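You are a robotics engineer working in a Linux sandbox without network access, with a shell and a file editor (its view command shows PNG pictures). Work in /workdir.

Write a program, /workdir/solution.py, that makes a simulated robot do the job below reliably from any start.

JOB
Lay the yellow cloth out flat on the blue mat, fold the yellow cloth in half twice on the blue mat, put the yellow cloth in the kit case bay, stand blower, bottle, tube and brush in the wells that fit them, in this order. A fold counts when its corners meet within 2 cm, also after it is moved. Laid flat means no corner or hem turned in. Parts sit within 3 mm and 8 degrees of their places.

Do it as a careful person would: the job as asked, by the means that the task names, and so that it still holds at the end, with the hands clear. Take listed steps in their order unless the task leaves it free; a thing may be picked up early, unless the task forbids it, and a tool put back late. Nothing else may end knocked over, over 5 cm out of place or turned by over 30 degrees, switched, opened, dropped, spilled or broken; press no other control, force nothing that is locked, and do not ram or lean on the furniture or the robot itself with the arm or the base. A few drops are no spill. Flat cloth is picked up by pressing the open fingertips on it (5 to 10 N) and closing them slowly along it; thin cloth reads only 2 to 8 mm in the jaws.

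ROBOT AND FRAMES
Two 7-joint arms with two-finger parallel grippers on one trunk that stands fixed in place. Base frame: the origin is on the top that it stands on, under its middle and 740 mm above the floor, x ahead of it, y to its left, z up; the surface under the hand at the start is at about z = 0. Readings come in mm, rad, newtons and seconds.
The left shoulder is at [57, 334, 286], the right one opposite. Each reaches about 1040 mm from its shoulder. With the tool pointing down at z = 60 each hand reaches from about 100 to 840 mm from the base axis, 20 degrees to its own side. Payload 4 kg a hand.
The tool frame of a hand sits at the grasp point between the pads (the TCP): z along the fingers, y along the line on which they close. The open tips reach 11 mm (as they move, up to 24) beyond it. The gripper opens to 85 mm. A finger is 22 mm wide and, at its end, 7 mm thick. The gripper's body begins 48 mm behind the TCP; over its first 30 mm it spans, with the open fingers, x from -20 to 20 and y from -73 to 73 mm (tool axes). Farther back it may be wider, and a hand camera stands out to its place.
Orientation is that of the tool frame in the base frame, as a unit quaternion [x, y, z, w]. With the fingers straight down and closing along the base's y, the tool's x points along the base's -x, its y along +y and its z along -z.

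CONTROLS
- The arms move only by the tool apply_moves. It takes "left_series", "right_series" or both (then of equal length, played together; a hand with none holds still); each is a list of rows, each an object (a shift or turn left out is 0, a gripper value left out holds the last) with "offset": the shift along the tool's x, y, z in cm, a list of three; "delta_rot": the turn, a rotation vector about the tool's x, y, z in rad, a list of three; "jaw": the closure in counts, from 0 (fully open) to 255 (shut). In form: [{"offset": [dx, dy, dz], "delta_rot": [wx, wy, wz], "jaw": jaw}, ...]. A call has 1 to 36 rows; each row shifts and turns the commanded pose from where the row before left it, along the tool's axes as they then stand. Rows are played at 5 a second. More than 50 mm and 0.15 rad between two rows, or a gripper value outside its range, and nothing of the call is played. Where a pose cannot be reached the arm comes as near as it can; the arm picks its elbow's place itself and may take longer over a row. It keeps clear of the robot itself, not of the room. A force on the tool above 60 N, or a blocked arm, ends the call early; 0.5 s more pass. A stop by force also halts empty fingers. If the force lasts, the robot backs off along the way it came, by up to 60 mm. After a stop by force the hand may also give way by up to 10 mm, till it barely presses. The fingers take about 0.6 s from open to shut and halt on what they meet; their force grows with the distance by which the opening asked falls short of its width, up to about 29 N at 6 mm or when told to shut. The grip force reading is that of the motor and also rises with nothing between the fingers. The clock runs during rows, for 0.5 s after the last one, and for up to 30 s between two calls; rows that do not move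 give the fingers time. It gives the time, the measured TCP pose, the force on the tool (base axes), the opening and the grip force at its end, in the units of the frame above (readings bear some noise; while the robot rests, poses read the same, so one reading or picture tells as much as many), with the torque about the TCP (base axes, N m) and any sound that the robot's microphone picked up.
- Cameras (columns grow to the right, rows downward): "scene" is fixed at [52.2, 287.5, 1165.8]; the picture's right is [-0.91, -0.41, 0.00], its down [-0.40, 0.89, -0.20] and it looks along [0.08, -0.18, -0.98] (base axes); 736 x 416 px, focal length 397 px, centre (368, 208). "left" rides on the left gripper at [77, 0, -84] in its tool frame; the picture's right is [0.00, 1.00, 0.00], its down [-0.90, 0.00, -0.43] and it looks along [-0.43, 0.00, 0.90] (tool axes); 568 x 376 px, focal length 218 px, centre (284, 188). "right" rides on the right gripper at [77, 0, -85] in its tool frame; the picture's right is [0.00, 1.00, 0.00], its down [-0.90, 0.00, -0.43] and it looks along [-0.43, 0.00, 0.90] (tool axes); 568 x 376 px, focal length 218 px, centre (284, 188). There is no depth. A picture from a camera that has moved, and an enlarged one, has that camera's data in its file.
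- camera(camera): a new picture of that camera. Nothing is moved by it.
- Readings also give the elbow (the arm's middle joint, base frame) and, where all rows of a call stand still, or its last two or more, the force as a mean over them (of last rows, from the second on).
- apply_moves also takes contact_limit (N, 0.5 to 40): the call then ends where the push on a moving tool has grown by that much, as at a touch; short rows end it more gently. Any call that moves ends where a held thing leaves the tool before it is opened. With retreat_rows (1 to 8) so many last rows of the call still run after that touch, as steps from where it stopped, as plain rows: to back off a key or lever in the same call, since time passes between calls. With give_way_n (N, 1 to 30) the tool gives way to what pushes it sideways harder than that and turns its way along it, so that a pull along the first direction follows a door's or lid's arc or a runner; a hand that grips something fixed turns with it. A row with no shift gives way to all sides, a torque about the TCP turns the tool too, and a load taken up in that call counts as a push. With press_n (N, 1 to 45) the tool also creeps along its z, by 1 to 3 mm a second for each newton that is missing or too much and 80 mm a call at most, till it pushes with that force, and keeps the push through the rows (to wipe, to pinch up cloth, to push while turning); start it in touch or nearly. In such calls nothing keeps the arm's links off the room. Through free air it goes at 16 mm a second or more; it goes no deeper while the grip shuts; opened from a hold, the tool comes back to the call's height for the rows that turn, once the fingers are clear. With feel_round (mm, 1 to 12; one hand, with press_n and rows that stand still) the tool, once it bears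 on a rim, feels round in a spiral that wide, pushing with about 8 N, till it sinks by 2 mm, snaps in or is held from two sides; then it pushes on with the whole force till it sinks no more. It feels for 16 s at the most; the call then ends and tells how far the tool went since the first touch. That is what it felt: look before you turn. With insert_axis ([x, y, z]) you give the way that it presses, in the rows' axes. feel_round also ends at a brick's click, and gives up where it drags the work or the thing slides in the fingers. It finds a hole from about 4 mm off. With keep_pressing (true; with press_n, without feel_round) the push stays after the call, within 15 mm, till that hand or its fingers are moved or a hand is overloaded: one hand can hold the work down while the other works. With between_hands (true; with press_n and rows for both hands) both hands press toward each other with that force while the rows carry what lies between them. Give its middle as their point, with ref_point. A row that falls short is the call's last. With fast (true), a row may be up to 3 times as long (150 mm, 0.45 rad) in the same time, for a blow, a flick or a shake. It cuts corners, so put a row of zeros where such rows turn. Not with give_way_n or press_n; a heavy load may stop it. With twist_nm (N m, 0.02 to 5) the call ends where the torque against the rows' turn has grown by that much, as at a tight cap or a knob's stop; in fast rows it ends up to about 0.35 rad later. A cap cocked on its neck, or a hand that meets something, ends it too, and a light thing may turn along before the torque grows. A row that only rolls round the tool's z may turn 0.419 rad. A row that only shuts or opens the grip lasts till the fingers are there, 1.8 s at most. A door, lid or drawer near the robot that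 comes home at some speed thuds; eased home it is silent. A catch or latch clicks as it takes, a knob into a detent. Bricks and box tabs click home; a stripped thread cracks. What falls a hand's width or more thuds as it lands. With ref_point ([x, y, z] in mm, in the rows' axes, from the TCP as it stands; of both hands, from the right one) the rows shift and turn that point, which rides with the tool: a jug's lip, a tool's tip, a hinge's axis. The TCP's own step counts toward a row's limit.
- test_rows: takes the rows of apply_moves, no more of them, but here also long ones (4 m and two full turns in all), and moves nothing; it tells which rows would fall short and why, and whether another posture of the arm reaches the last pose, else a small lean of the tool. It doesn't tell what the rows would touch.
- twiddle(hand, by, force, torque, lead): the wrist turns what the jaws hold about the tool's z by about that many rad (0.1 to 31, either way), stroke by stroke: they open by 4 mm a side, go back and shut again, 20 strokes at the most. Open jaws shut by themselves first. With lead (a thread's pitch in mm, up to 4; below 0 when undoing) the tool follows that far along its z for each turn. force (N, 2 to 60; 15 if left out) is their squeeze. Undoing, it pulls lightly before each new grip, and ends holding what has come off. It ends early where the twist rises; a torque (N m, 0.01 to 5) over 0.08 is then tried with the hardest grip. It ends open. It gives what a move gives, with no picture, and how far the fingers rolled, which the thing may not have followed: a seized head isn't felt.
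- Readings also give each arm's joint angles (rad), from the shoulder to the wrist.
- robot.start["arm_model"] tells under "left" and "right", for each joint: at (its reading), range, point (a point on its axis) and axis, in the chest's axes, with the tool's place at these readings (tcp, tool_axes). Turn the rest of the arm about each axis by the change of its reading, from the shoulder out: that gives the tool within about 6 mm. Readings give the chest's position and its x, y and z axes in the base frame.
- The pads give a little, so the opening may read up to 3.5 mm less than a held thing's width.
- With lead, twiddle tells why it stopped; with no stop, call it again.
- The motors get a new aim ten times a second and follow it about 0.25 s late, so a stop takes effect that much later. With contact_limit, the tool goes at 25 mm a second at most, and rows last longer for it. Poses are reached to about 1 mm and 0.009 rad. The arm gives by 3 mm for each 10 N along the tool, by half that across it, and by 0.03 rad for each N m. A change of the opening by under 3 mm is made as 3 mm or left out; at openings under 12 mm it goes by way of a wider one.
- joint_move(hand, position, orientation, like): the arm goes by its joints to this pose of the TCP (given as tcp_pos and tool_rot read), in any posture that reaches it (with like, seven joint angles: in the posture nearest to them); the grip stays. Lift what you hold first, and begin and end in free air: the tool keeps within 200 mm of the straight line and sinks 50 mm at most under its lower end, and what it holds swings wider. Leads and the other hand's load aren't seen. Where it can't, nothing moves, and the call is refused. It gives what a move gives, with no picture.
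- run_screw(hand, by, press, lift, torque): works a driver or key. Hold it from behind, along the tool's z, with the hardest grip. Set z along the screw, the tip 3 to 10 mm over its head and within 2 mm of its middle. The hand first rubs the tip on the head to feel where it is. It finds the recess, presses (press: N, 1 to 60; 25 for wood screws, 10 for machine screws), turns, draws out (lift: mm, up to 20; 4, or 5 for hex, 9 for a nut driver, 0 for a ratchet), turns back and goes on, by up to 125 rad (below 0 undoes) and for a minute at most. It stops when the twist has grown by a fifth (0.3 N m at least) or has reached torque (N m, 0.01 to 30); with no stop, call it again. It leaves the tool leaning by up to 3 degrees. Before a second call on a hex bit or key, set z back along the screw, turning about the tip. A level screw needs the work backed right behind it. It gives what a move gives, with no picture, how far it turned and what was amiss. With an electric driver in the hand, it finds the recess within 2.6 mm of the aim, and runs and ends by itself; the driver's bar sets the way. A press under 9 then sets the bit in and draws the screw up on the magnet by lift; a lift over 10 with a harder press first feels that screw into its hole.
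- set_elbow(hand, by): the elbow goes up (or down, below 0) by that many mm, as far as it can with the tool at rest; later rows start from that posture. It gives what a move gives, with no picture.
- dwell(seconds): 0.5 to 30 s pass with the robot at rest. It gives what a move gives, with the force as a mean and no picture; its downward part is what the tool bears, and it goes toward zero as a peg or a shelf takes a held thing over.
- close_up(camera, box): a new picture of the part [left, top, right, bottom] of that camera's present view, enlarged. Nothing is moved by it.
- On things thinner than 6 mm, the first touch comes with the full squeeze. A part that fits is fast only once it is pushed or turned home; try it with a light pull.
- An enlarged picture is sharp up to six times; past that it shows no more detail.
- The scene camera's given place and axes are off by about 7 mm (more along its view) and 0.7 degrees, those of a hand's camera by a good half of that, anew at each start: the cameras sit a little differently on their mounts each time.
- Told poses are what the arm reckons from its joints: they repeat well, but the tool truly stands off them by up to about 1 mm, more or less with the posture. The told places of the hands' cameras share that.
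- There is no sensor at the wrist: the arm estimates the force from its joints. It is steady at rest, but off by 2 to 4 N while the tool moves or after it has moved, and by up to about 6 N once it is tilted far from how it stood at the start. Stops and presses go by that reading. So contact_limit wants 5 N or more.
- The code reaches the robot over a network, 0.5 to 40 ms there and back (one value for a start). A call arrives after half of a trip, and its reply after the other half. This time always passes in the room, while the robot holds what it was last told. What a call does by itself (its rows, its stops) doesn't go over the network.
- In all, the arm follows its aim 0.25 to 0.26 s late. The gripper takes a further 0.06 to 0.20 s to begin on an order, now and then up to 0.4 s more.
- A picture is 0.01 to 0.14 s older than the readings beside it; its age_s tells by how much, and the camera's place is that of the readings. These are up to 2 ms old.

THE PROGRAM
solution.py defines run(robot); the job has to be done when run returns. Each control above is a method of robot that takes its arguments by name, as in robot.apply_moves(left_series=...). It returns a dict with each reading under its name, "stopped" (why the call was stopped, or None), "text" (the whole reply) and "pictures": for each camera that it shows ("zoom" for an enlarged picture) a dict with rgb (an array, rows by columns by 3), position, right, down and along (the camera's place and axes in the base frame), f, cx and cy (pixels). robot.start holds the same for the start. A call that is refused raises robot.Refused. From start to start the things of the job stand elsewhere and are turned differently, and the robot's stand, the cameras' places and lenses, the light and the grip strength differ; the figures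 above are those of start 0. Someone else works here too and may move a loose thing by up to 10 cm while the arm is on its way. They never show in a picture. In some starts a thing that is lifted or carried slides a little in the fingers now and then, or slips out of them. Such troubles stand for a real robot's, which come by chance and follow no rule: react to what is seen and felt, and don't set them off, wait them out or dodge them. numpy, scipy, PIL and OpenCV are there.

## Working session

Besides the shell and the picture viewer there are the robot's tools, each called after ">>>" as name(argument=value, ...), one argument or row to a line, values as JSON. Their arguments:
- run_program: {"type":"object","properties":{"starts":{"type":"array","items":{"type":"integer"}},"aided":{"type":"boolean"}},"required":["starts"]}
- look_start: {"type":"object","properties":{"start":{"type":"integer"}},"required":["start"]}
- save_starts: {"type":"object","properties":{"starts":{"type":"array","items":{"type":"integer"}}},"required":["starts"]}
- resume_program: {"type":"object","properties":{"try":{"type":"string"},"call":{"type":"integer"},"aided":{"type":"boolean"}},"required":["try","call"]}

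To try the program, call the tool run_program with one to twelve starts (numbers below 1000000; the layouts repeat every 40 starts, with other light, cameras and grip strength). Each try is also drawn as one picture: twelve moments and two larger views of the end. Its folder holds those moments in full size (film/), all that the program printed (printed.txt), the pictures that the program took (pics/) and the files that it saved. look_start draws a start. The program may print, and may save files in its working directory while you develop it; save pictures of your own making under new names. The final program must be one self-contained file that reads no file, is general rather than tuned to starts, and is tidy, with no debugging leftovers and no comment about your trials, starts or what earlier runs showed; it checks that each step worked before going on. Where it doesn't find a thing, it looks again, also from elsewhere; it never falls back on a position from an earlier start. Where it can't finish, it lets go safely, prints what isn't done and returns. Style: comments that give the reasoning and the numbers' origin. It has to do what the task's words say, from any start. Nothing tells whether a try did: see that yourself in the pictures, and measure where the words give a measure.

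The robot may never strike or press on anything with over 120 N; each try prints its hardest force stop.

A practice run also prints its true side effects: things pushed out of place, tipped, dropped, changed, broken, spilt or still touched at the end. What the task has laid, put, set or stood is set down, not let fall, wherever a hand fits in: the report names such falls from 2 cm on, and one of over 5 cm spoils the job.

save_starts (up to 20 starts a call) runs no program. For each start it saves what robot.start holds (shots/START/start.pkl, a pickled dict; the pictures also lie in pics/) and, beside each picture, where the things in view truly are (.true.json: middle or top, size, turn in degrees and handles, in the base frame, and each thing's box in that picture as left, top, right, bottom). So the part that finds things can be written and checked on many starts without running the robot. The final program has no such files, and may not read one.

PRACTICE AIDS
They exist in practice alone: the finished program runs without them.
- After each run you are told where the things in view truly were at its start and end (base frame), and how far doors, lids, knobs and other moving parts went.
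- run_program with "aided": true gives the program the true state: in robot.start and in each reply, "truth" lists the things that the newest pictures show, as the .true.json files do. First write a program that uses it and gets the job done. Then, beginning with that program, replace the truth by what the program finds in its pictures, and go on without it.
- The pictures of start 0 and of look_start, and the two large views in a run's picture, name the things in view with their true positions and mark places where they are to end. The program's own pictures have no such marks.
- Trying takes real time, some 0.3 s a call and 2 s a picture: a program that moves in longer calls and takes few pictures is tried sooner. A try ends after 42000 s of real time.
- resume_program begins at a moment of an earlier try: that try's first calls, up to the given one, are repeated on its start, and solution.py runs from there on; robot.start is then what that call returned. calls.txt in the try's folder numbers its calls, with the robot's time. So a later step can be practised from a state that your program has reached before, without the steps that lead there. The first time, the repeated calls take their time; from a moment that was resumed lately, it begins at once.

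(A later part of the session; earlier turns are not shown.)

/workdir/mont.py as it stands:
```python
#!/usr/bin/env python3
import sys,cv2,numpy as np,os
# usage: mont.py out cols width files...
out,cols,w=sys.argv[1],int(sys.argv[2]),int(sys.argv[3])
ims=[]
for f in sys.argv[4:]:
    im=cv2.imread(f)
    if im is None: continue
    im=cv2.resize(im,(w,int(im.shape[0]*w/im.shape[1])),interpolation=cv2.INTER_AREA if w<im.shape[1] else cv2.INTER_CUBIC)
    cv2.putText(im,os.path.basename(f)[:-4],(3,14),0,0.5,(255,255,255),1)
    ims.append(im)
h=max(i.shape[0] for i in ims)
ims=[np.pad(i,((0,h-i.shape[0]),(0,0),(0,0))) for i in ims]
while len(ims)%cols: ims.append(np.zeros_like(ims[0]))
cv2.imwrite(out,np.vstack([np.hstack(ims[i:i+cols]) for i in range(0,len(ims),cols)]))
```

View /workdir/pics/a.png

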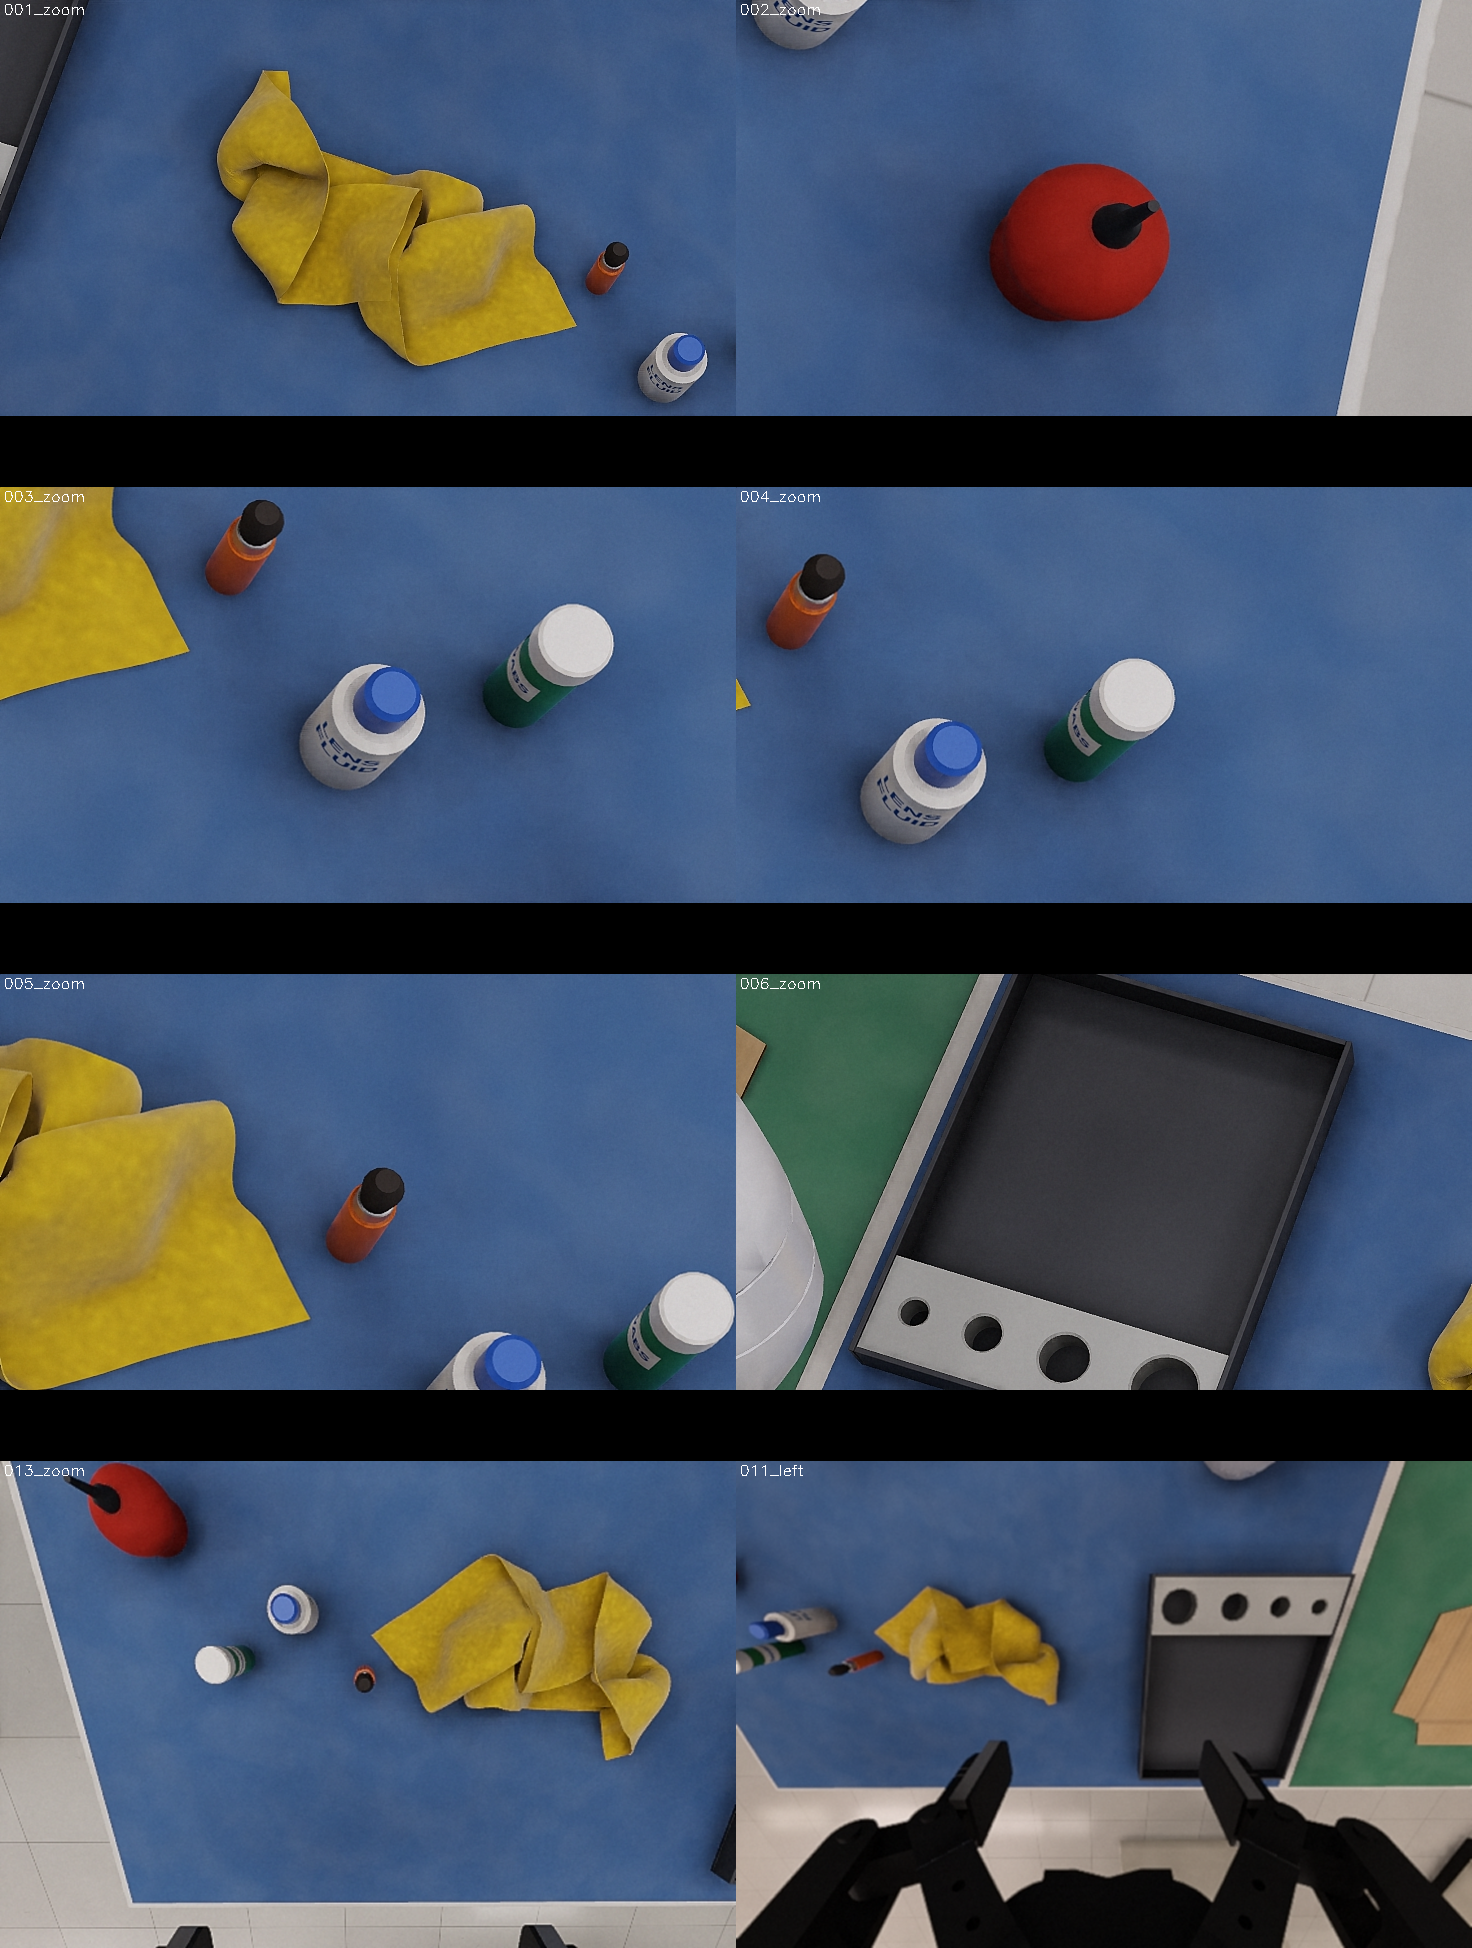

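```bash
cd /workdir && python3 - <<'E'
import json,pickle,cv2,numpy as np
ims=[]
for s in range(28):
    d=pickle.load(open(f'shots/{s}/start.pkl','rb'));p=d['pictures']['scene']
    t=json.load(open(f'shots/{s}/pics/000_scene.true.json'))['things'][0]
    def proj(P):
        q=np.asarray(P,float)-p['position'];z=q@p['along']
        return np.stack([p['cx']+p['f']*(q@p['right'])/z,p['cy']+p['f']*(q@p['down'])/z],-1)
    c=t['centre']
    v,u=np.mgrid[0:240,0:340]
    P=np.stack([c[0]+120-v,c[1]+170-u,0*u+10],-1)
    m=proj(P).astype(np.float32)-.5
    im=cv2.remap(p['rgb'][...,::-1].copy(),m[...,0],m[...,1],cv2.INTER_CUBIC)
    for i,k in enumerate(t['own_corners']):
        k=np.array(k);k=p['position']+(k-p['position'])*(p['position'][2]-10)/(p['position'][2]-k[2])
        q=(int(c[1]+170-k[1]),int(c[0]+120-k[0]))
        cv2.circle(im,q,3,(0,0,255),-1);cv2.putText(im,f"{i}",q,0,.4,(255,255,255))
    cv2.putText(im,str(s),(2,14),0,.5,(255,255,255))
    ims.append(im)
cv2.imwrite('pics/a.png',np.vstack([np.hstack(ims[i:i+4]) for i in range(0,28,4)]))
E
```

```text
(no output)
```

View /workdir/pics/a.png

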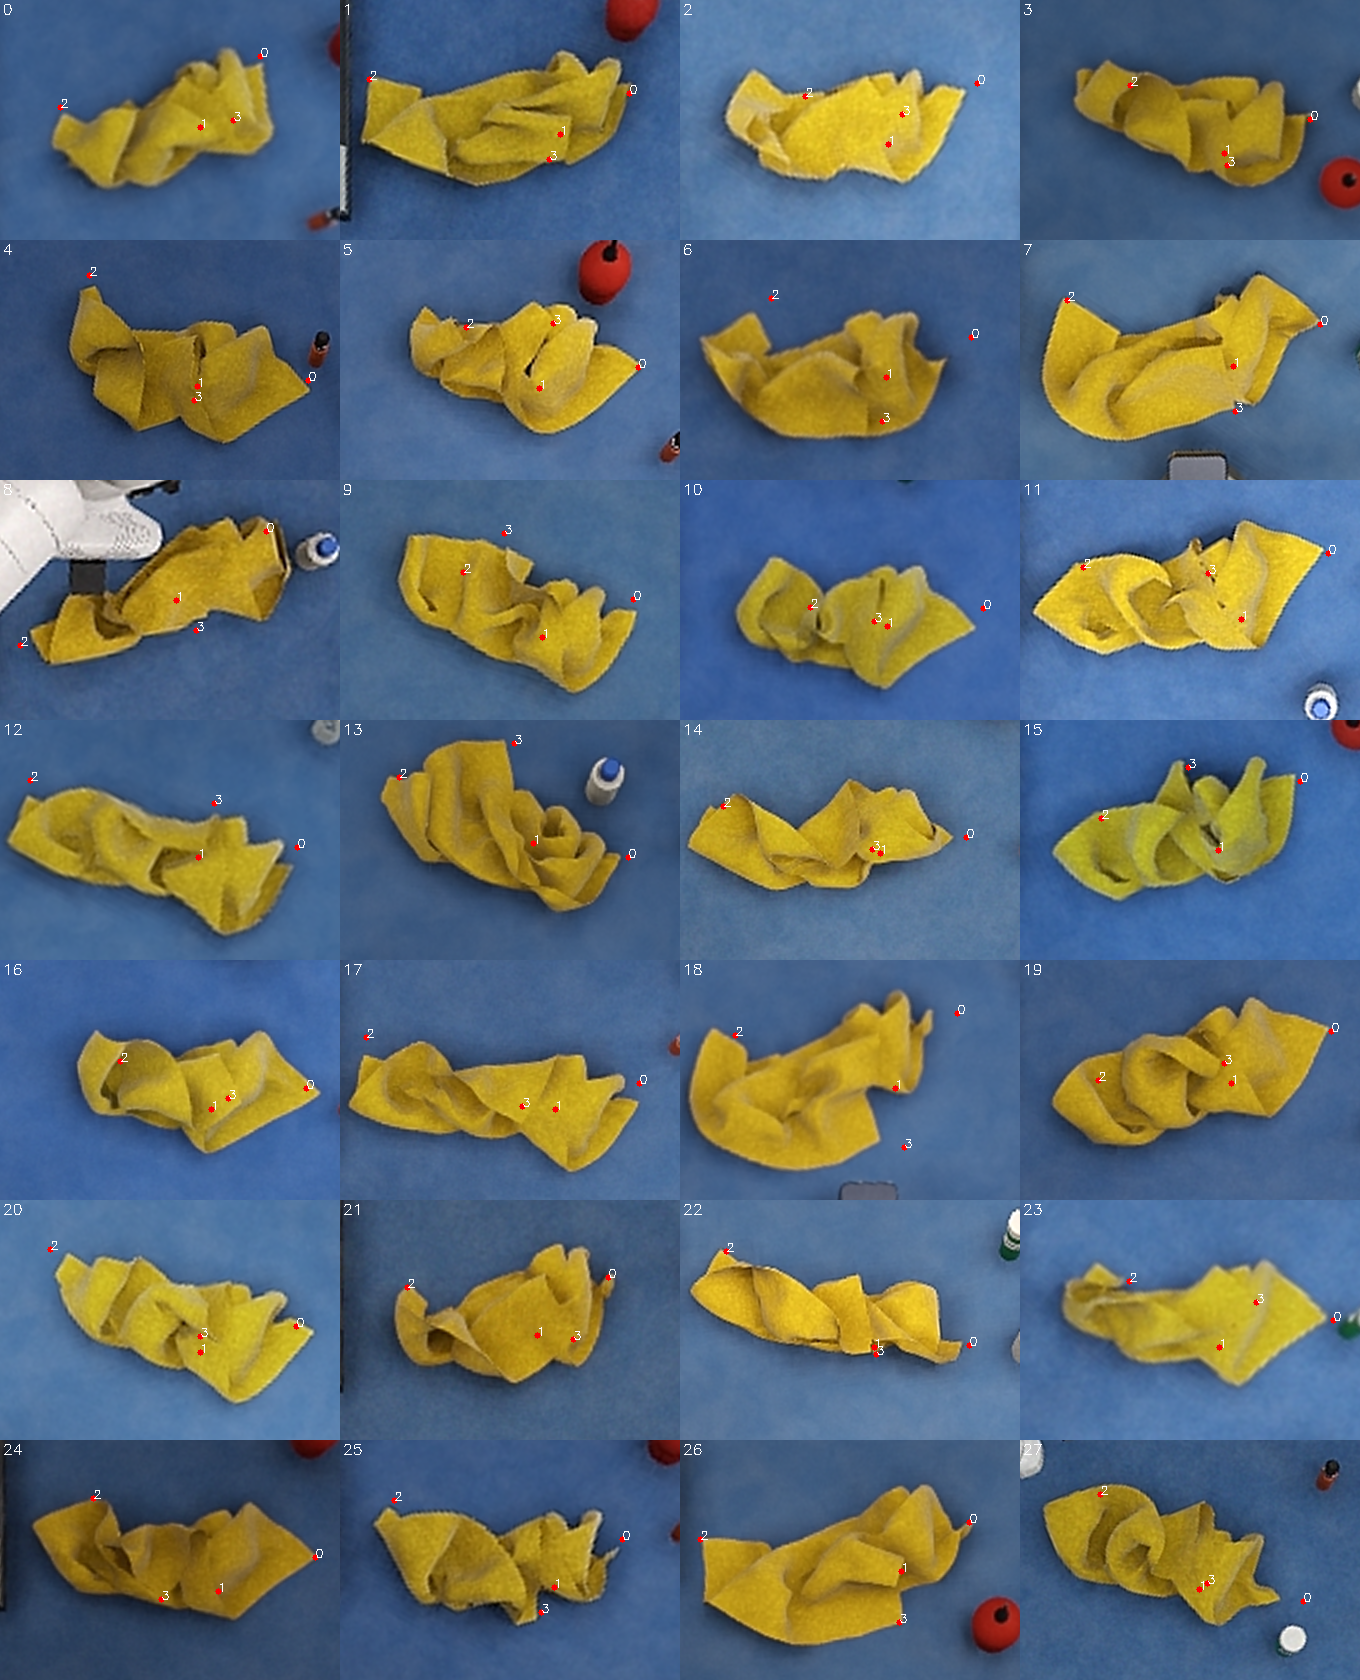

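```bash
mkdir -p /workdir/dev && cd /workdir/dev && cat > lib0.py <<'E'
import numpy as np, cv2, time
from scipy.spatial.transform import Rotation as Rot
DOWN=np.diag([-1.,1.,-1.])
def rz(a): return Rot.from_euler('z',a,degrees=True).as_matrix()
def ori(yaw=0,tilt=0,roll=0):
    return rz(yaw)@DOWN@Rot.from_euler('y',tilt,degrees=True).as_matrix()@Rot.from_euler('x',roll,degrees=True).as_matrix()
def proj(p,P):
    d=np.asarray(P,float)-p['position'];z=d@p['along']
    return np.stack([p['cx']+p['f']*(d@p['right'])/z,p['cy']+p['f']*(d@p['down'])/z],-1)
def counts(w): return int(np.clip(round(255*(1-w/85)),0,255))
class Bot:
    def __init__(s,robot):
        s.robot=robot;s.r=dict(robot.start)
        if 'left_tcp_pos' not in s.r: s.r.update(robot.dwell(seconds=.5))
        s.truth=robot.start.get('truth')
        s.scene=None
    def pose(s,h): return np.array(s.r[h+'_tcp_pos'],float),Rot.from_quat(s.r[h+'_tool_rot']).as_matrix()
    def take(s,r):
        s.r.update(r)
        if r.get('truth'): s.truth=r['truth']
        return r
    def cloth(s):
        for t in s.truth or []:
            if t['name']=='yellow cloth': return t
    def corners(s): return np.array(s.cloth()['own_corners'])
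    def go(s,*steps,**kw):
        "step: dict(left=(p,R,w), right=..., v=mm/s, n=min rows)"
        hands=[h for h in('left','right') if any(h in st for st in steps)]
        cur={h:s.pose(h) for h in hands};rows={h:[] for h in hands}
        wid={h:s.r[h+'_width'] for h in hands}
        k=3 if kw.get('fast') else 1
        for st in steps:
            n=st.get('n',1);tg={}
            for h in hands:
                p,R,w=(list(st.get(h,()))+[None]*3)[:3]
                p=cur[h][0] if p is None else np.array(p,float);R=cur[h][1] if R is None else R
                rv=Rot.from_matrix(cur[h][1].T@R).as_rotvec()
                n=max(n,int(np.ceil(np.linalg.norm(p-cur[h][0])/(st.get('v',240)*.2))),int(np.ceil(np.linalg.norm(rv)/(.145*k))))
                tg[h]=(p,R,w,rv)
            for h in hands:
                p,R,w,rv=tg[h];d=(p-cur[h][0])/n;Rk=cur[h][1]
                for i in range(n):
                    row=dict(offset=(Rk.T@d/10).tolist(),delta_rot=(rv/n).tolist())
                    if w is not None: row['jaw']=counts(wid[h]+(w-wid[h])*(i+1)/n if st.get('slow') else w)
                    rows[h].append(row);Rk=Rk@Rot.from_rotvec(rv/n).as_matrix()
                cur[h]=(p,R)
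                if w is not None: wid[h]=w
        N=len(rows[hands[0]])
        for i in range(0,N,36):
            t0=time.time()
            r=s.take(s.robot.apply_moves(**{h+'_series':rows[h][i:i+36] for h in hands},**kw))
            extra=[l for l in r['text'].split('\n') if not l.startswith(('left_','right_','chest','clock','left joints','right joints'))]
            print(f"[{r['clock']:.1f} {time.time()-t0:.0f}s]",*[f"{h[0]} {r[h+'_tcp_pos']} want {np.round(cur[h][0],1).tolist()} F{r[h+'_ft_force']} w{r[h+'_width']} g{r[h+'_finger_force']}" for h in hands],extra)
            if r['stopped']: break
        return r
    def cam(s,c):
        r=s.take(s.robot.camera(camera=c));p=r['pictures'][c]
        if c=='scene': s.scene=p
        return p
    def zoom(s,P,half):
        if s.scene is None: s.cam('scene')
        c=proj(s.scene,P);w=half*s.scene['f']/((np.array(P)-s.scene['position'])@s.scene['along'])
        r=s.take(s.robot.close_up(camera='scene',box=[max(0,int(c[0]-w)),max(0,int(c[1]-w)),min(736,int(c[0]+w)),min(416,int(c[1]+w))]))
        if s.cloth(): print('   cloth',{k:v for k,v in s.cloth().items() if k in('own_corners','top_z','lies_open')})
        return r['pictures']['zoom']
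E
cat > e1.py <<'E'
def run(robot):
    b=Bot(robot);c=b.corners()
    b.zoom([280,0,0],150)
    for w in (60,40,30,20,10,0):
        b.go(dict(right=(None,None,w)))
    p=c[0].copy();p[:2]+=[-8,12]
    b.go(dict(right=([p[0],p[1],200],ori(0),30),left=([450,330,300],ori(90,-60))),dict(right=([p[0],p[1],45],)))
    b.cam('right')
    b.go(dict(right=([p[0],p[1],15],),v=25),contact_limit=6)
    b.go(dict(right=(),n=3))
    b.go(dict(right=(),n=3))
    b.go(dict(right=(),n=2),dict(right=(None,None,0),n=8,slow=True),press_n=7)
    b.cam('right')
    b.go(dict(right=([p[0],p[1]+20,120],),v=120))
    b.cam('right')
    b.take(robot.close_up(camera='right',box=[184,180,384,312]))
    b.go(dict(right=([300,0,480],),left=([300,330,250],ori(90,-70)),v=150))
    b.cam('left');b.cam('scene');b.cam('right');print(b.cloth())
    b.take(robot.dwell(seconds=1.5))
    b.cam('left');print(b.cloth())
E
cat lib0.py e1.py > ../solution.py
```

```text
(no output)
```

>>> run_program(
  starts=[20],
  aided=true,
)

```text
start 20: the program ran to its end; ended at 25 s after 24 calls; force stops 0; side effects: oc cloth is still touched; picture: runs/004_start20/film.png
truly, at the start (base frame, mm): yellow cloth middle [283.0, 7.0, 20.0], its own corners [[276.0, -119.0, 11.0], [251.0, -23.0, 7.0], [356.0, 127.0, 3.0], [249.0, -24.0, 64.0]], 21% lying open; blue mat top [235.0, 60.0, 0.0], turned 90.0 degrees; kit case bay top [377.0, 360.0, 4.0], turned 90.0 degrees; air blower middle [337.0, -204.0, 58.0], turned 3.0 degrees; lens fluid bottle middle [212.0, -262.0, 40.0], turned -123.0 degrees; swab tube middle [339.0, -299.0, 40.0], turned -65.0 degrees; lens brush middle [266.0, -268.0, 37.0], turned 57.0 degrees; kit case middle [345.0, 360.0, 14.0], turned 90.0 degrees
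truly, at the end (base frame, mm): yellow cloth middle [307.0, -7.0, 230.0], its own corners [[308.0, -1.0, 455.0], [340.0, -6.0, 159.0], [241.0, 15.0, 27.0], [263.0, -27.0, 171.0]], 12% lying open; blue mat top [235.0, 60.0, 0.0], turned 90.0 degrees; air blower middle [337.0, -204.0, 58.0], turned 3.0 degrees; lens fluid bottle middle [212.0, -262.0, 40.0], turned -123.0 degrees; swab tube middle [339.0, -299.0, 40.0], turned -65.0 degrees; lens brush middle [266.0, -268.0, 37.0], turned 57.0 degrees; kit case middle [345.0, 360.0, 14.0], turned 90.0 degrees; brown shipping box lid flap middle [315.0, 643.0, 2.0], turned to 0.0 degrees (shut 90.0, open 0.0)
truly, parts that move: brown shipping box lid flap turns from 90 (shut) to 0 (open) degrees: 0 at the start, 0 to 0 on the way, 0 at the end
   cloth {'top_z': 69.0, 'own_corners': [[276.0, -119.0, 11.0], [251.0, -23.0, 7.0], [356.0, 127.0, 3.0], [249.0, -24.0, 64.0]], 'lies_open': 0.21}
[1.0 3s] r [432.1, -156.4, 294.7] want [432.0, -156.7, 294.6] F[0.0, -0.3, 0.2] w60.4 g0.0 []
[2.2 3s] r [432.1, -156.4, 294.7] want [432.1, -156.4, 294.7] F[0.0, -0.4, 0.2] w40.3 g0.1 []
[3.1 3s] r [432.1, -156.4, 294.7] want [432.1, -156.4, 294.7] F[-0.1, -0.3, 0.1] w30.4 g0.0 []
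[4.0 3s] r [432.1, -156.4, 294.6] want [432.1, -156.4, 294.7] F[0.0, -0.4, 0.1] w20.5 g0.0 []
[5.0 2s] r [432.1, -156.4, 294.6] want [432.1, -156.4, 294.6] F[0.0, -0.4, 0.2] w10.6 g0.2 []
[5.9 3s] r [432.1, -156.4, 294.6] want [432.1, -156.4, 294.6] F[0.0, -0.4, 0.2] w0.0 g22.0 []
[10.0 12s] l [449.6, 330.2, 299.5] want [450.0, 330.0, 300.0] F[1.7, -0.6, 2.9] w85.1 g0.0 r [267.5, -107.5, 44.4] want [268.0, -107.0, 45.0] F[-0.2, 0.1, 1.5] w30.0 g0.1 []
[11.7 23s] r [268.5, -106.7, 24.5] want [268.0, -107.0, 15.0] F[-0.7, -1.4, 2.4] w30.0 g0.2 ["stopped in row 6 (right hand): the force on the tool changed by as much as was asked; the commanded pose now lies on the row's line, as far along as the tool got"]
[12.8 20s] r [268.6, -106.6, 24.6] want [268.5, -106.7, 24.5] F[-0.6, -1.4, 1.9] w30.0 g0.1 []
[14.0 20s] r [268.6, -106.6, 24.6] want [268.6, -106.6, 24.6] F[-0.6, -1.4, 1.9] w30.0 g0.1 []
[17.9 74s] r [268.9, -106.1, 25.1] want [268.6, -106.6, 24.6] F[0.5, -0.5, 5.3] w0.7 g31.1 []
[19.5 28s] r [268.2, -87.6, 118.4] want [268.0, -87.0, 120.0] F[-0.8, -0.4, 1.1] w0.7 g30.4 []
[22.7 52s] l [300.4, 329.8, 250.0] want [300.0, 330.0, 250.0] F[3.6, 0.9, 1.4] w85.1 g0.0 r [300.8, -0.5, 479.5] want [300.0, 0.0, 480.0] F[1.0, 0.1, 0.8] w0.7 g30.8 []
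{'name': 'yellow cloth', 'centre': [311.0, -17.0, 231.0], 'corners': [[373.0, -14.0, 197.0], [339.0, 42.0, 121.0], [242.0, -42.0, 46.0], [318.0, -91.0, 126.0]], 'top_z': 458.0, 'own_corners': [[308.0, -1.0, 456.0], [343.0, -6.0, 160.0], [246.0, -24.0, 26.0], [278.0, -49.0, 172.0]], 'lies_open': 0.12}
{'name': 'yellow cloth', 'centre': [307.0, -6.0, 230.0], 'corners': [[359.0, -47.0, 150.0], [350.0, 42.0, 122.0], [240.0, 15.0, 27.0], [254.0, -43.0, 84.0]], 'top_z': 458.0, 'own_corners': [[308.0, -1.0, 455.0], [339.0, -6.0, 159.0], [240.0, 15.0, 27.0], [263.0, -27.0, 171.0]], 'lies_open': 0.12}
```

```bash
cd /workdir; d=$(ls -d runs/* | tail -1); ./mont.py pics/a.png 3 568 $(ls $d/pics/*.png | grep -v /000_)
```

```text
(no output)
```

View /workdir/pics/a.png

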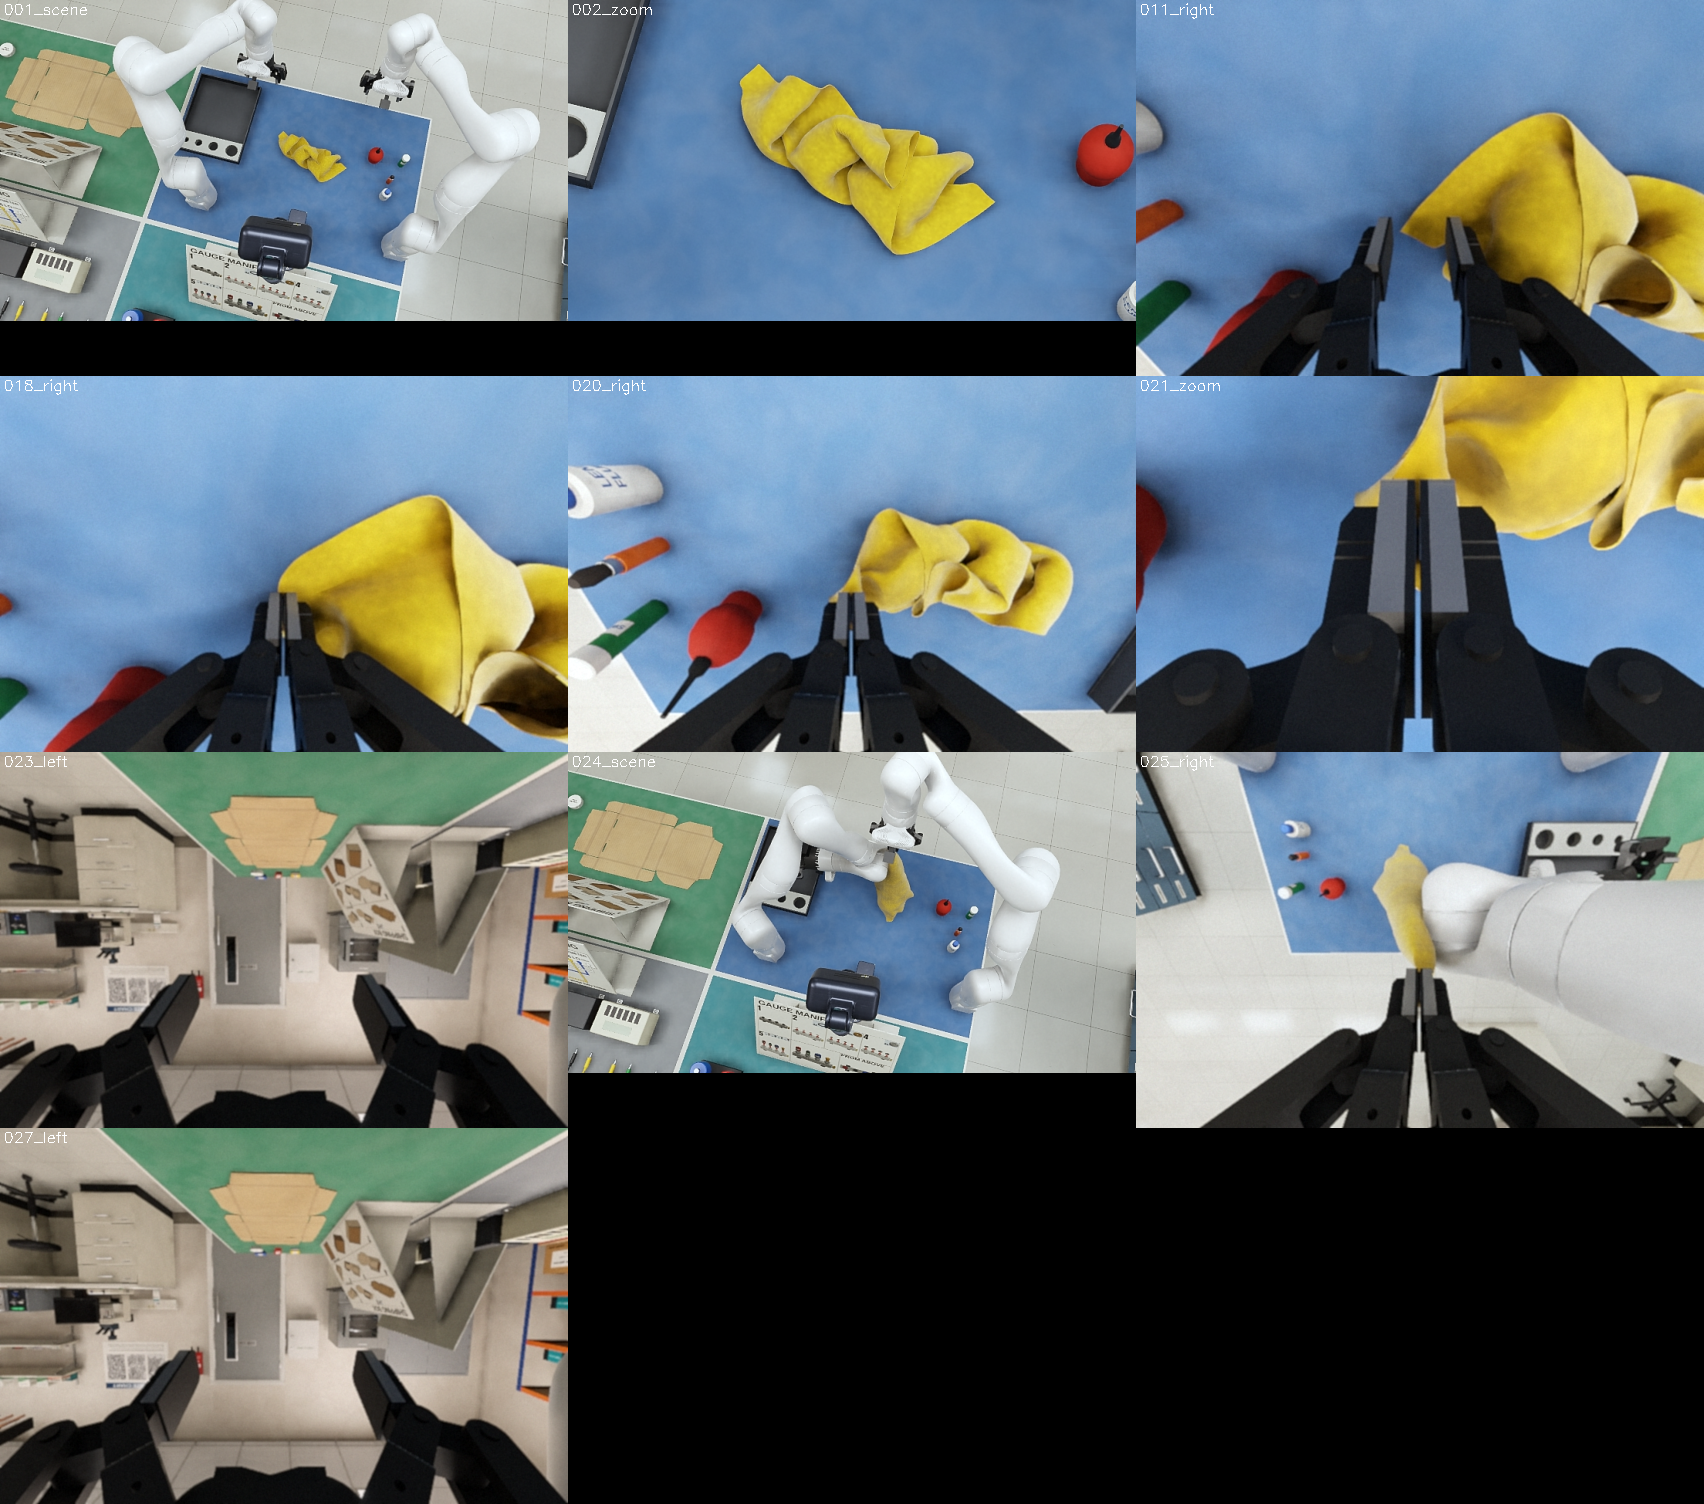

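```bash
cd /workdir/dev && which gcc cc g++ clang rustc tcc; pip list 2>/dev/null; cat > e2.py <<'E'
def cloth_mask(rgb):
    r,g,b=[rgb[...,i].astype(float) for i in range(3)]
    return ((g-b>.2*g+5)&(r>.8*g)&(r<1.5*g)).astype(np.uint8)
def back(p,uv,z):
    uv=np.asarray(uv,float)
    d=p['along']+((uv[...,:1]-p['cx'])*p['right']+(uv[...,1:]-p['cy'])*p['down'])/p['f']
    return p['position']+d*((z-p['position'][2])/d[...,2:])
def run(robot):
    b=Bot(robot);c=b.corners();print(time.strftime('%X'))
    p=c[0].copy()
    mode={283:0,302:1,306:2}[int(p[0])]
    b.go(dict(right=([p[0],p[1],150],ori(0),36),left=([420,330,250],ori(-90+360,-60)) if 0 else ([420,330,250],ori(90,50))))
    pic=b.cam('right')
    v,u=np.nonzero(cloth_mask(pic['rgb']));P=back(pic,np.c_[u,v]+.5,0)[:,:2]
    near=P[np.linalg.norm(P-p[:2],axis=1)<35];d=near.mean(0)-p[:2];d/=np.linalg.norm(d)
    a=np.degrees(np.arctan2(d[1],d[0]));print('inward',a,mode)
    if mode==0: yaw=a-180;q=p[:2]+d*22      # across the diagonal
    elif mode==1: yaw=a-90;q=p[:2]+d*12
    else: yaw=a-90;q=p[:2]+d*14
    b.go(dict(right=([*q,110],ori(yaw))),dict(right=([*q,34],)),dict(right=([*q,23],),v=30),dict(right=([*q,24],None,0),n=5,slow=True))
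    b.cam('right')
    b.go(dict(right=([q[0],q[1]+40,150],),v=200),dict(right=([320,40,500],ori(0)),left=([320,250,200],ori(90,55))),dict(right=(),n=2))
    for k in range(4):
        if k: b.go(dict(right=(None,ori(-60*k))))
        b.take(robot.close_up(camera='left',box=[60,0,508,300]));print(b.cloth()['own_corners'])
    b.take(robot.close_up(camera='right',box=[134,40,434,240]))
    print(time.strftime('%X'))
E
cat lib0.py e2.py > ../solution.py
```

```text
which: no gcc in (/usr/local/sbin:/usr/local/bin:/usr/sbin:/usr/bin:/sbin:/bin)
which: no cc in (/usr/local/sbin:/usr/local/bin:/usr/sbin:/usr/bin:/sbin:/bin)
which: no g++ in (/usr/local/sbin:/usr/local/bin:/usr/sbin:/usr/bin:/sbin:/bin)
which: no clang in (/usr/local/sbin:/usr/local/bin:/usr/sbin:/usr/bin:/sbin:/bin)
which: no rustc in (/usr/local/sbin:/usr/local/bin:/usr/sbin:/usr/bin:/sbin:/bin)
which: no tcc in (/usr/local/sbin:/usr/local/bin:/usr/sbin:/usr/bin:/sbin:/bin)
```

>>> run_program(
  starts=[19,11,9],
  aided=true,
)

```text
start 19: the program ran to its end; ended at 28 s after 13 calls; force stops 0; side effects: oc cloth is still touched; picture: runs/005_start19/film.png
truly, at the start (base frame, mm): yellow cloth middle [232.0, 46.0, 17.0], its own corners [[283.0, -97.0, 1.0], [231.0, 4.0, 1.0], [234.0, 138.0, 1.0], [238.0, 13.0, 49.0]], 24% lying open; blue mat top [235.0, 60.0, 0.0], turned 90.0 degrees; kit case bay top [377.0, 360.0, 4.0], turned 90.0 degrees; air blower middle [385.0, -205.0, 58.0], turned -162.0 degrees; lens fluid bottle middle [161.0, -302.0, 40.0], turned -24.0 degrees; swab tube middle [178.0, -149.0, 40.0], turned -163.0 degrees; lens brush middle [298.0, -253.0, 37.0], turned 70.0 degrees; kit case middle [345.0, 360.0, 14.0], turned 90.0 degrees
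truly, at the end (base frame, mm): yellow cloth middle [346.0, 39.0, 281.0], its own corners [[302.0, 44.0, 491.0], [380.0, 82.0, 209.0], [343.0, 20.0, 75.0], [350.0, -8.0, 226.0]], 9% lying open; blue mat top [235.0, 60.0, 0.0], turned 90.0 degrees; kit case bay top [377.0, 360.0, 4.0], turned 90.0 degrees; air blower middle [385.0, -205.0, 58.0], turned -162.0 degrees; lens fluid bottle middle [161.0, -302.0, 40.0], turned -24.0 degrees; swab tube middle [178.0, -149.0, 40.0], turned -163.0 degrees; lens brush middle [298.0, -253.0, 37.0], turned 70.0 degrees; kit case middle [345.0, 360.0, 14.0], turned 90.0 degrees; brown shipping box lid flap middle [315.0, 643.0, 2.0], turned to 0.0 degrees (shut 90.0, open 0.0)
truly, parts that move: brown shipping box lid flap turns from 90 (shut) to 0 (open) degrees: 0 at the start, 0 to 0 on the way, 0 at the end
16:23:44
[3.1 8s] l [419.8, 330.3, 249.9] want [420.0, 330.0, 250.0] F[4.2, -0.7, 3.2] w85.3 g0.0 r [282.6, -96.5, 150.4] want [283.0, -97.0, 150.0] F[-0.3, -1.0, -0.1] w35.7 g0.1 []
inward 110.92064109462808 0
[17.8 100s] r [275.6, -76.2, 25.9] want [275.1, -76.5, 24.0] F[-1.4, 0.8, 6.2] w2.1 g35.9 []
[21.4 23s] l [320.0, 249.7, 199.8] want [320.0, 250.0, 200.0] F[3.7, 1.2, 2.6] w85.3 g0.1 r [321.1, 42.8, 497.0] want [320.0, 40.0, 500.0] F[-0.5, 0.1, 0.0] w2.1 g36.1 []
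[[344.0, 44.0, 488.0], [304.0, 14.0, 204.0], [304.0, 61.0, 77.0], [258.0, 85.0, 225.0]]
[23.6 13s] r [320.8, 43.0, 498.0] want [321.1, 42.8, 497.0] F[-0.2, 0.4, -0.7] w2.1 g35.6 []
[[332.0, 25.0, 490.0], [263.0, 55.0, 207.0], [326.0, 75.0, 75.0], [340.0, 108.0, 227.0]]
[25.8 14s] r [320.9, 42.8, 497.9] want [320.8, 43.0, 498.0] F[-0.9, 0.4, -0.8] w2.1 g35.5 []
[[310.0, 26.0, 490.0], [312.0, 112.0, 208.0], [353.0, 51.0, 75.0], [380.0, 46.0, 226.0]]
[27.9 14s] r [320.5, 42.7, 497.9] want [320.9, 42.8, 497.9] F[0.2, -0.4, 0.3] w2.1 g35.3 []
[[302.0, 44.0, 490.0], [380.0, 82.0, 209.0], [343.0, 20.0, 75.0], [350.0, -8.0, 226.0]]
16:26:41

start 11: the program ran to its end; ended at 19 s after 13 calls; force stops 0; side effects: oc cloth is still touched; picture: runs/005_start11/film.png
truly, at the start (base frame, mm): yellow cloth middle [256.0, -31.0, 16.0], its own corners [[302.0, -169.0, 1.0], [236.0, -82.0, 2.0], [288.0, 77.0, 1.0], [283.0, -52.0, 34.0]], 25% lying open; blue mat top [235.0, -40.0, 0.0], turned 90.0 degrees; kit case bay top [377.0, 260.0, 4.0], turned 90.0 degrees; air blower middle [179.0, -324.0, 58.0], turned -146.0 degrees; lens fluid bottle middle [153.0, -167.0, 40.0], turned 176.0 degrees; swab tube middle [273.0, -245.0, 40.0], turned -76.0 degrees; lens brush middle [294.0, -288.0, 37.0], turned 58.0 degrees; kit case middle [345.0, 260.0, 14.0], turned 90.0 degrees
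truly, at the end (base frame, mm): yellow cloth middle [311.0, 41.0, 258.0], its own corners [[322.0, 42.0, 471.0], [294.0, 108.0, 198.0], [304.0, 45.0, 49.0], [318.0, -5.0, 192.0]], 11% lying open; blue mat top [235.0, -40.0, 0.0], turned 90.0 degrees; kit case bay top [377.0, 260.0, 4.0], turned 90.0 degrees; air blower middle [179.0, -324.0, 58.0], turned -146.0 degrees; lens fluid bottle middle [153.0, -167.0, 40.0], turned 176.0 degrees; swab tube middle [273.0, -245.0, 40.0], turned -76.0 degrees; lens brush middle [294.0, -288.0, 37.0], turned 58.0 degrees; kit case middle [345.0, 260.0, 14.0], turned 90.0 degrees; brown shipping box lid flap middle [315.0, 543.0, 2.0], turned to 0.0 degrees (shut 90.0, open 0.0); brown shipping box lid middle [315.0, 644.0, 2.0], turned to 0.0 degrees (shut 90.0, open 0.0); brown shipping box left lid wing middle [421.0, 641.0, 2.0], turned to 0.0 degrees (shut 90.0, open 0.0)
truly, parts that move: brown shipping box lid flap turns from 90 (shut) to 0 (open) degrees: 0 at the start, 0 to 0 on the way, 0 at the end; brown shipping box left lid wing turns from 90 (shut) to 0 (open) degrees: 0 at the start, 0 to 0 on the way, 0 at the end; brown shipping box lid turns from 90 (shut) to 0 (open) degrees: 0 at the start, 0 to 0 on the way, 0 at the end
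16:23:39
[3.1 9s] l [419.2, 329.4, 250.5] want [420.0, 330.0, 250.0] F[-1.6, -1.1, -1.6] w85.1 g0.1 r [301.7, -169.2, 150.7] want [302.0, -169.0, 150.0] F[-0.2, -1.0, 1.2] w36.5 g0.1 []
inward 108.31878205144663 1
[7.7 42s] r [298.2, -157.0, 25.4] want [298.2, -157.6, 24.0] F[-0.4, -1.1, 6.1] w1.6 g28.3 []
[12.7 40s] l [321.1, 250.0, 199.6] want [320.0, 250.0, 200.0] F[-0.2, 0.8, -0.5] w85.1 g0.1 r [321.0, 42.1, 497.2] want [320.0, 40.0, 500.0] F[-0.7, -1.2, -0.5] w1.6 g28.5 []
[[323.0, 42.0, 472.0], [365.0, -16.0, 197.0], [339.0, 37.0, 51.0], [305.0, 86.0, 192.0]]
[14.8 14s] r [320.6, 41.9, 497.0] want [321.0, 42.1, 497.2] F[1.1, -1.2, 0.2] w1.6 g28.7 []
[[321.0, 41.0, 472.0], [274.0, -14.0, 198.0], [319.0, 22.0, 49.0], [366.0, 62.0, 193.0]]
[17.0 13s] r [320.7, 41.6, 497.1] want [320.6, 41.9, 497.0] F[1.6, -0.1, -0.1] w1.6 g28.6 []
[[321.0, 42.0, 472.0], [247.0, 42.0, 198.0], [306.0, 27.0, 50.0], [363.0, 20.0, 192.0]]
[19.2 11s] r [320.6, 42.0, 496.8] want [320.7, 41.6, 497.1] F[0.0, -1.3, -0.2] w1.6 g28.6 []
[[322.0, 42.0, 471.0], [293.0, 108.0, 198.0], [304.0, 45.0, 49.0], [319.0, -5.0, 192.0]]
16:25:56

start 9: the program ran to its end; ended at 18 s after 13 calls; force stops 0; side effects: oc cloth is still touched; picture: runs/005_start9/film.png
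truly, at the start (base frame, mm): yellow cloth middle [304.0, 16.0, 18.0], its own corners [[306.0, -109.0, 1.0], [266.0, -16.0, 11.0], [333.0, 63.0, 2.0], [362.0, 23.0, 50.0]], 22% lying open; blue mat top [235.0, 60.0, 0.0], turned 90.0 degrees; kit case bay top [377.0, 360.0, 4.0], turned 90.0 degrees; air blower middle [147.0, -138.0, 58.0], turned 155.0 degrees; lens fluid bottle middle [365.0, -323.0, 40.0], turned 116.0 degrees; swab tube middle [263.0, -244.0, 40.0], turned -110.0 degrees; lens brush middle [350.0, -198.0, 37.0], turned 56.0 degrees; kit case middle [345.0, 360.0, 14.0], turned 90.0 degrees
truly, at the end (base frame, mm): yellow cloth middle [313.0, 40.0, 253.0], its own corners [[322.0, 39.0, 476.0], [307.0, -24.0, 197.0], [343.0, 55.0, 49.0], [370.0, 56.0, 180.0]], 9% lying open; blue mat top [235.0, 60.0, 0.0], turned 90.0 degrees; kit case bay top [377.0, 360.0, 4.0], turned 90.0 degrees; air blower middle [147.0, -138.0, 58.0], turned 155.0 degrees; lens fluid bottle middle [365.0, -323.0, 40.0], turned 116.0 degrees; swab tube middle [263.0, -244.0, 40.0], turned -110.0 degrees; lens brush middle [350.0, -198.0, 37.0], turned 56.0 degrees; kit case middle [345.0, 360.0, 14.0], turned 90.0 degrees; brown shipping box lid flap middle [315.0, 643.0, 2.0], turned to 0.0 degrees (shut 90.0, open 0.0)
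truly, parts that move: brown shipping box lid flap turns from 90 (shut) to 0 (open) degrees: 0 at the start, 0 to 0 on the way, 0 at the end
16:23:43
[3.1 9s] l [420.4, 329.9, 249.6] want [420.0, 330.0, 250.0] F[-2.3, -0.6, 0.9] w85.3 g0.1 r [306.4, -110.0, 150.2] want [306.0, -109.0, 150.0] F[1.0, -1.5, 0.5] w36.3 g0.0 []
inward 120.00629168588823 2
[8.0 45s] r [299.1, -95.9, 25.9] want [299.0, -96.9, 24.0] F[-0.5, -0.2, 3.5] w1.7 g17.5 []
[11.7 29s] l [318.8, 250.5, 200.5] want [320.0, 250.0, 200.0] F[-1.6, 0.6, 0.5] w85.3 g0.1 r [319.5, 39.2, 498.7] want [320.0, 40.0, 500.0] F[-0.3, 0.9, -0.6] w1.7 g17.7 []
[[316.0, 39.0, 476.0], [324.0, 106.0, 198.0], [286.0, 12.0, 52.0], [250.0, 15.0, 185.0]]
[13.9 17s] r [319.9, 39.6, 498.3] want [319.5, 39.2, 498.7] F[0.4, -0.8, -0.8] w1.7 g18.0 []
[[318.0, 42.0, 475.0], [394.0, 21.0, 197.0], [302.0, 61.0, 50.0], [294.0, 84.0, 179.0]]
[16.1 17s] r [319.5, 39.7, 498.8] want [319.9, 39.6, 498.3] F[-1.0, -0.8, -2.6] w1.7 g18.5 []
[[321.0, 42.0, 476.0], [364.0, -9.0, 197.0], [320.0, 64.0, 49.0], [334.0, 89.0, 180.0]]
[18.2 14s] r [319.2, 39.3, 498.8] want [319.5, 39.7, 498.8] F[1.4, -1.4, -0.6] w1.7 g18.1 []
[[322.0, 39.0, 476.0], [307.0, -25.0, 197.0], [342.0, 55.0, 49.0], [369.0, 57.0, 180.0]]
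16:26:03
```

```bash
cd /workdir; ./mont.py pics/a.png 7 300 $(for d in $(ls -d runs/* | tail -3); do ls $d/pics/*.png | grep -v /000_; done)
```

```text
(no output)
```

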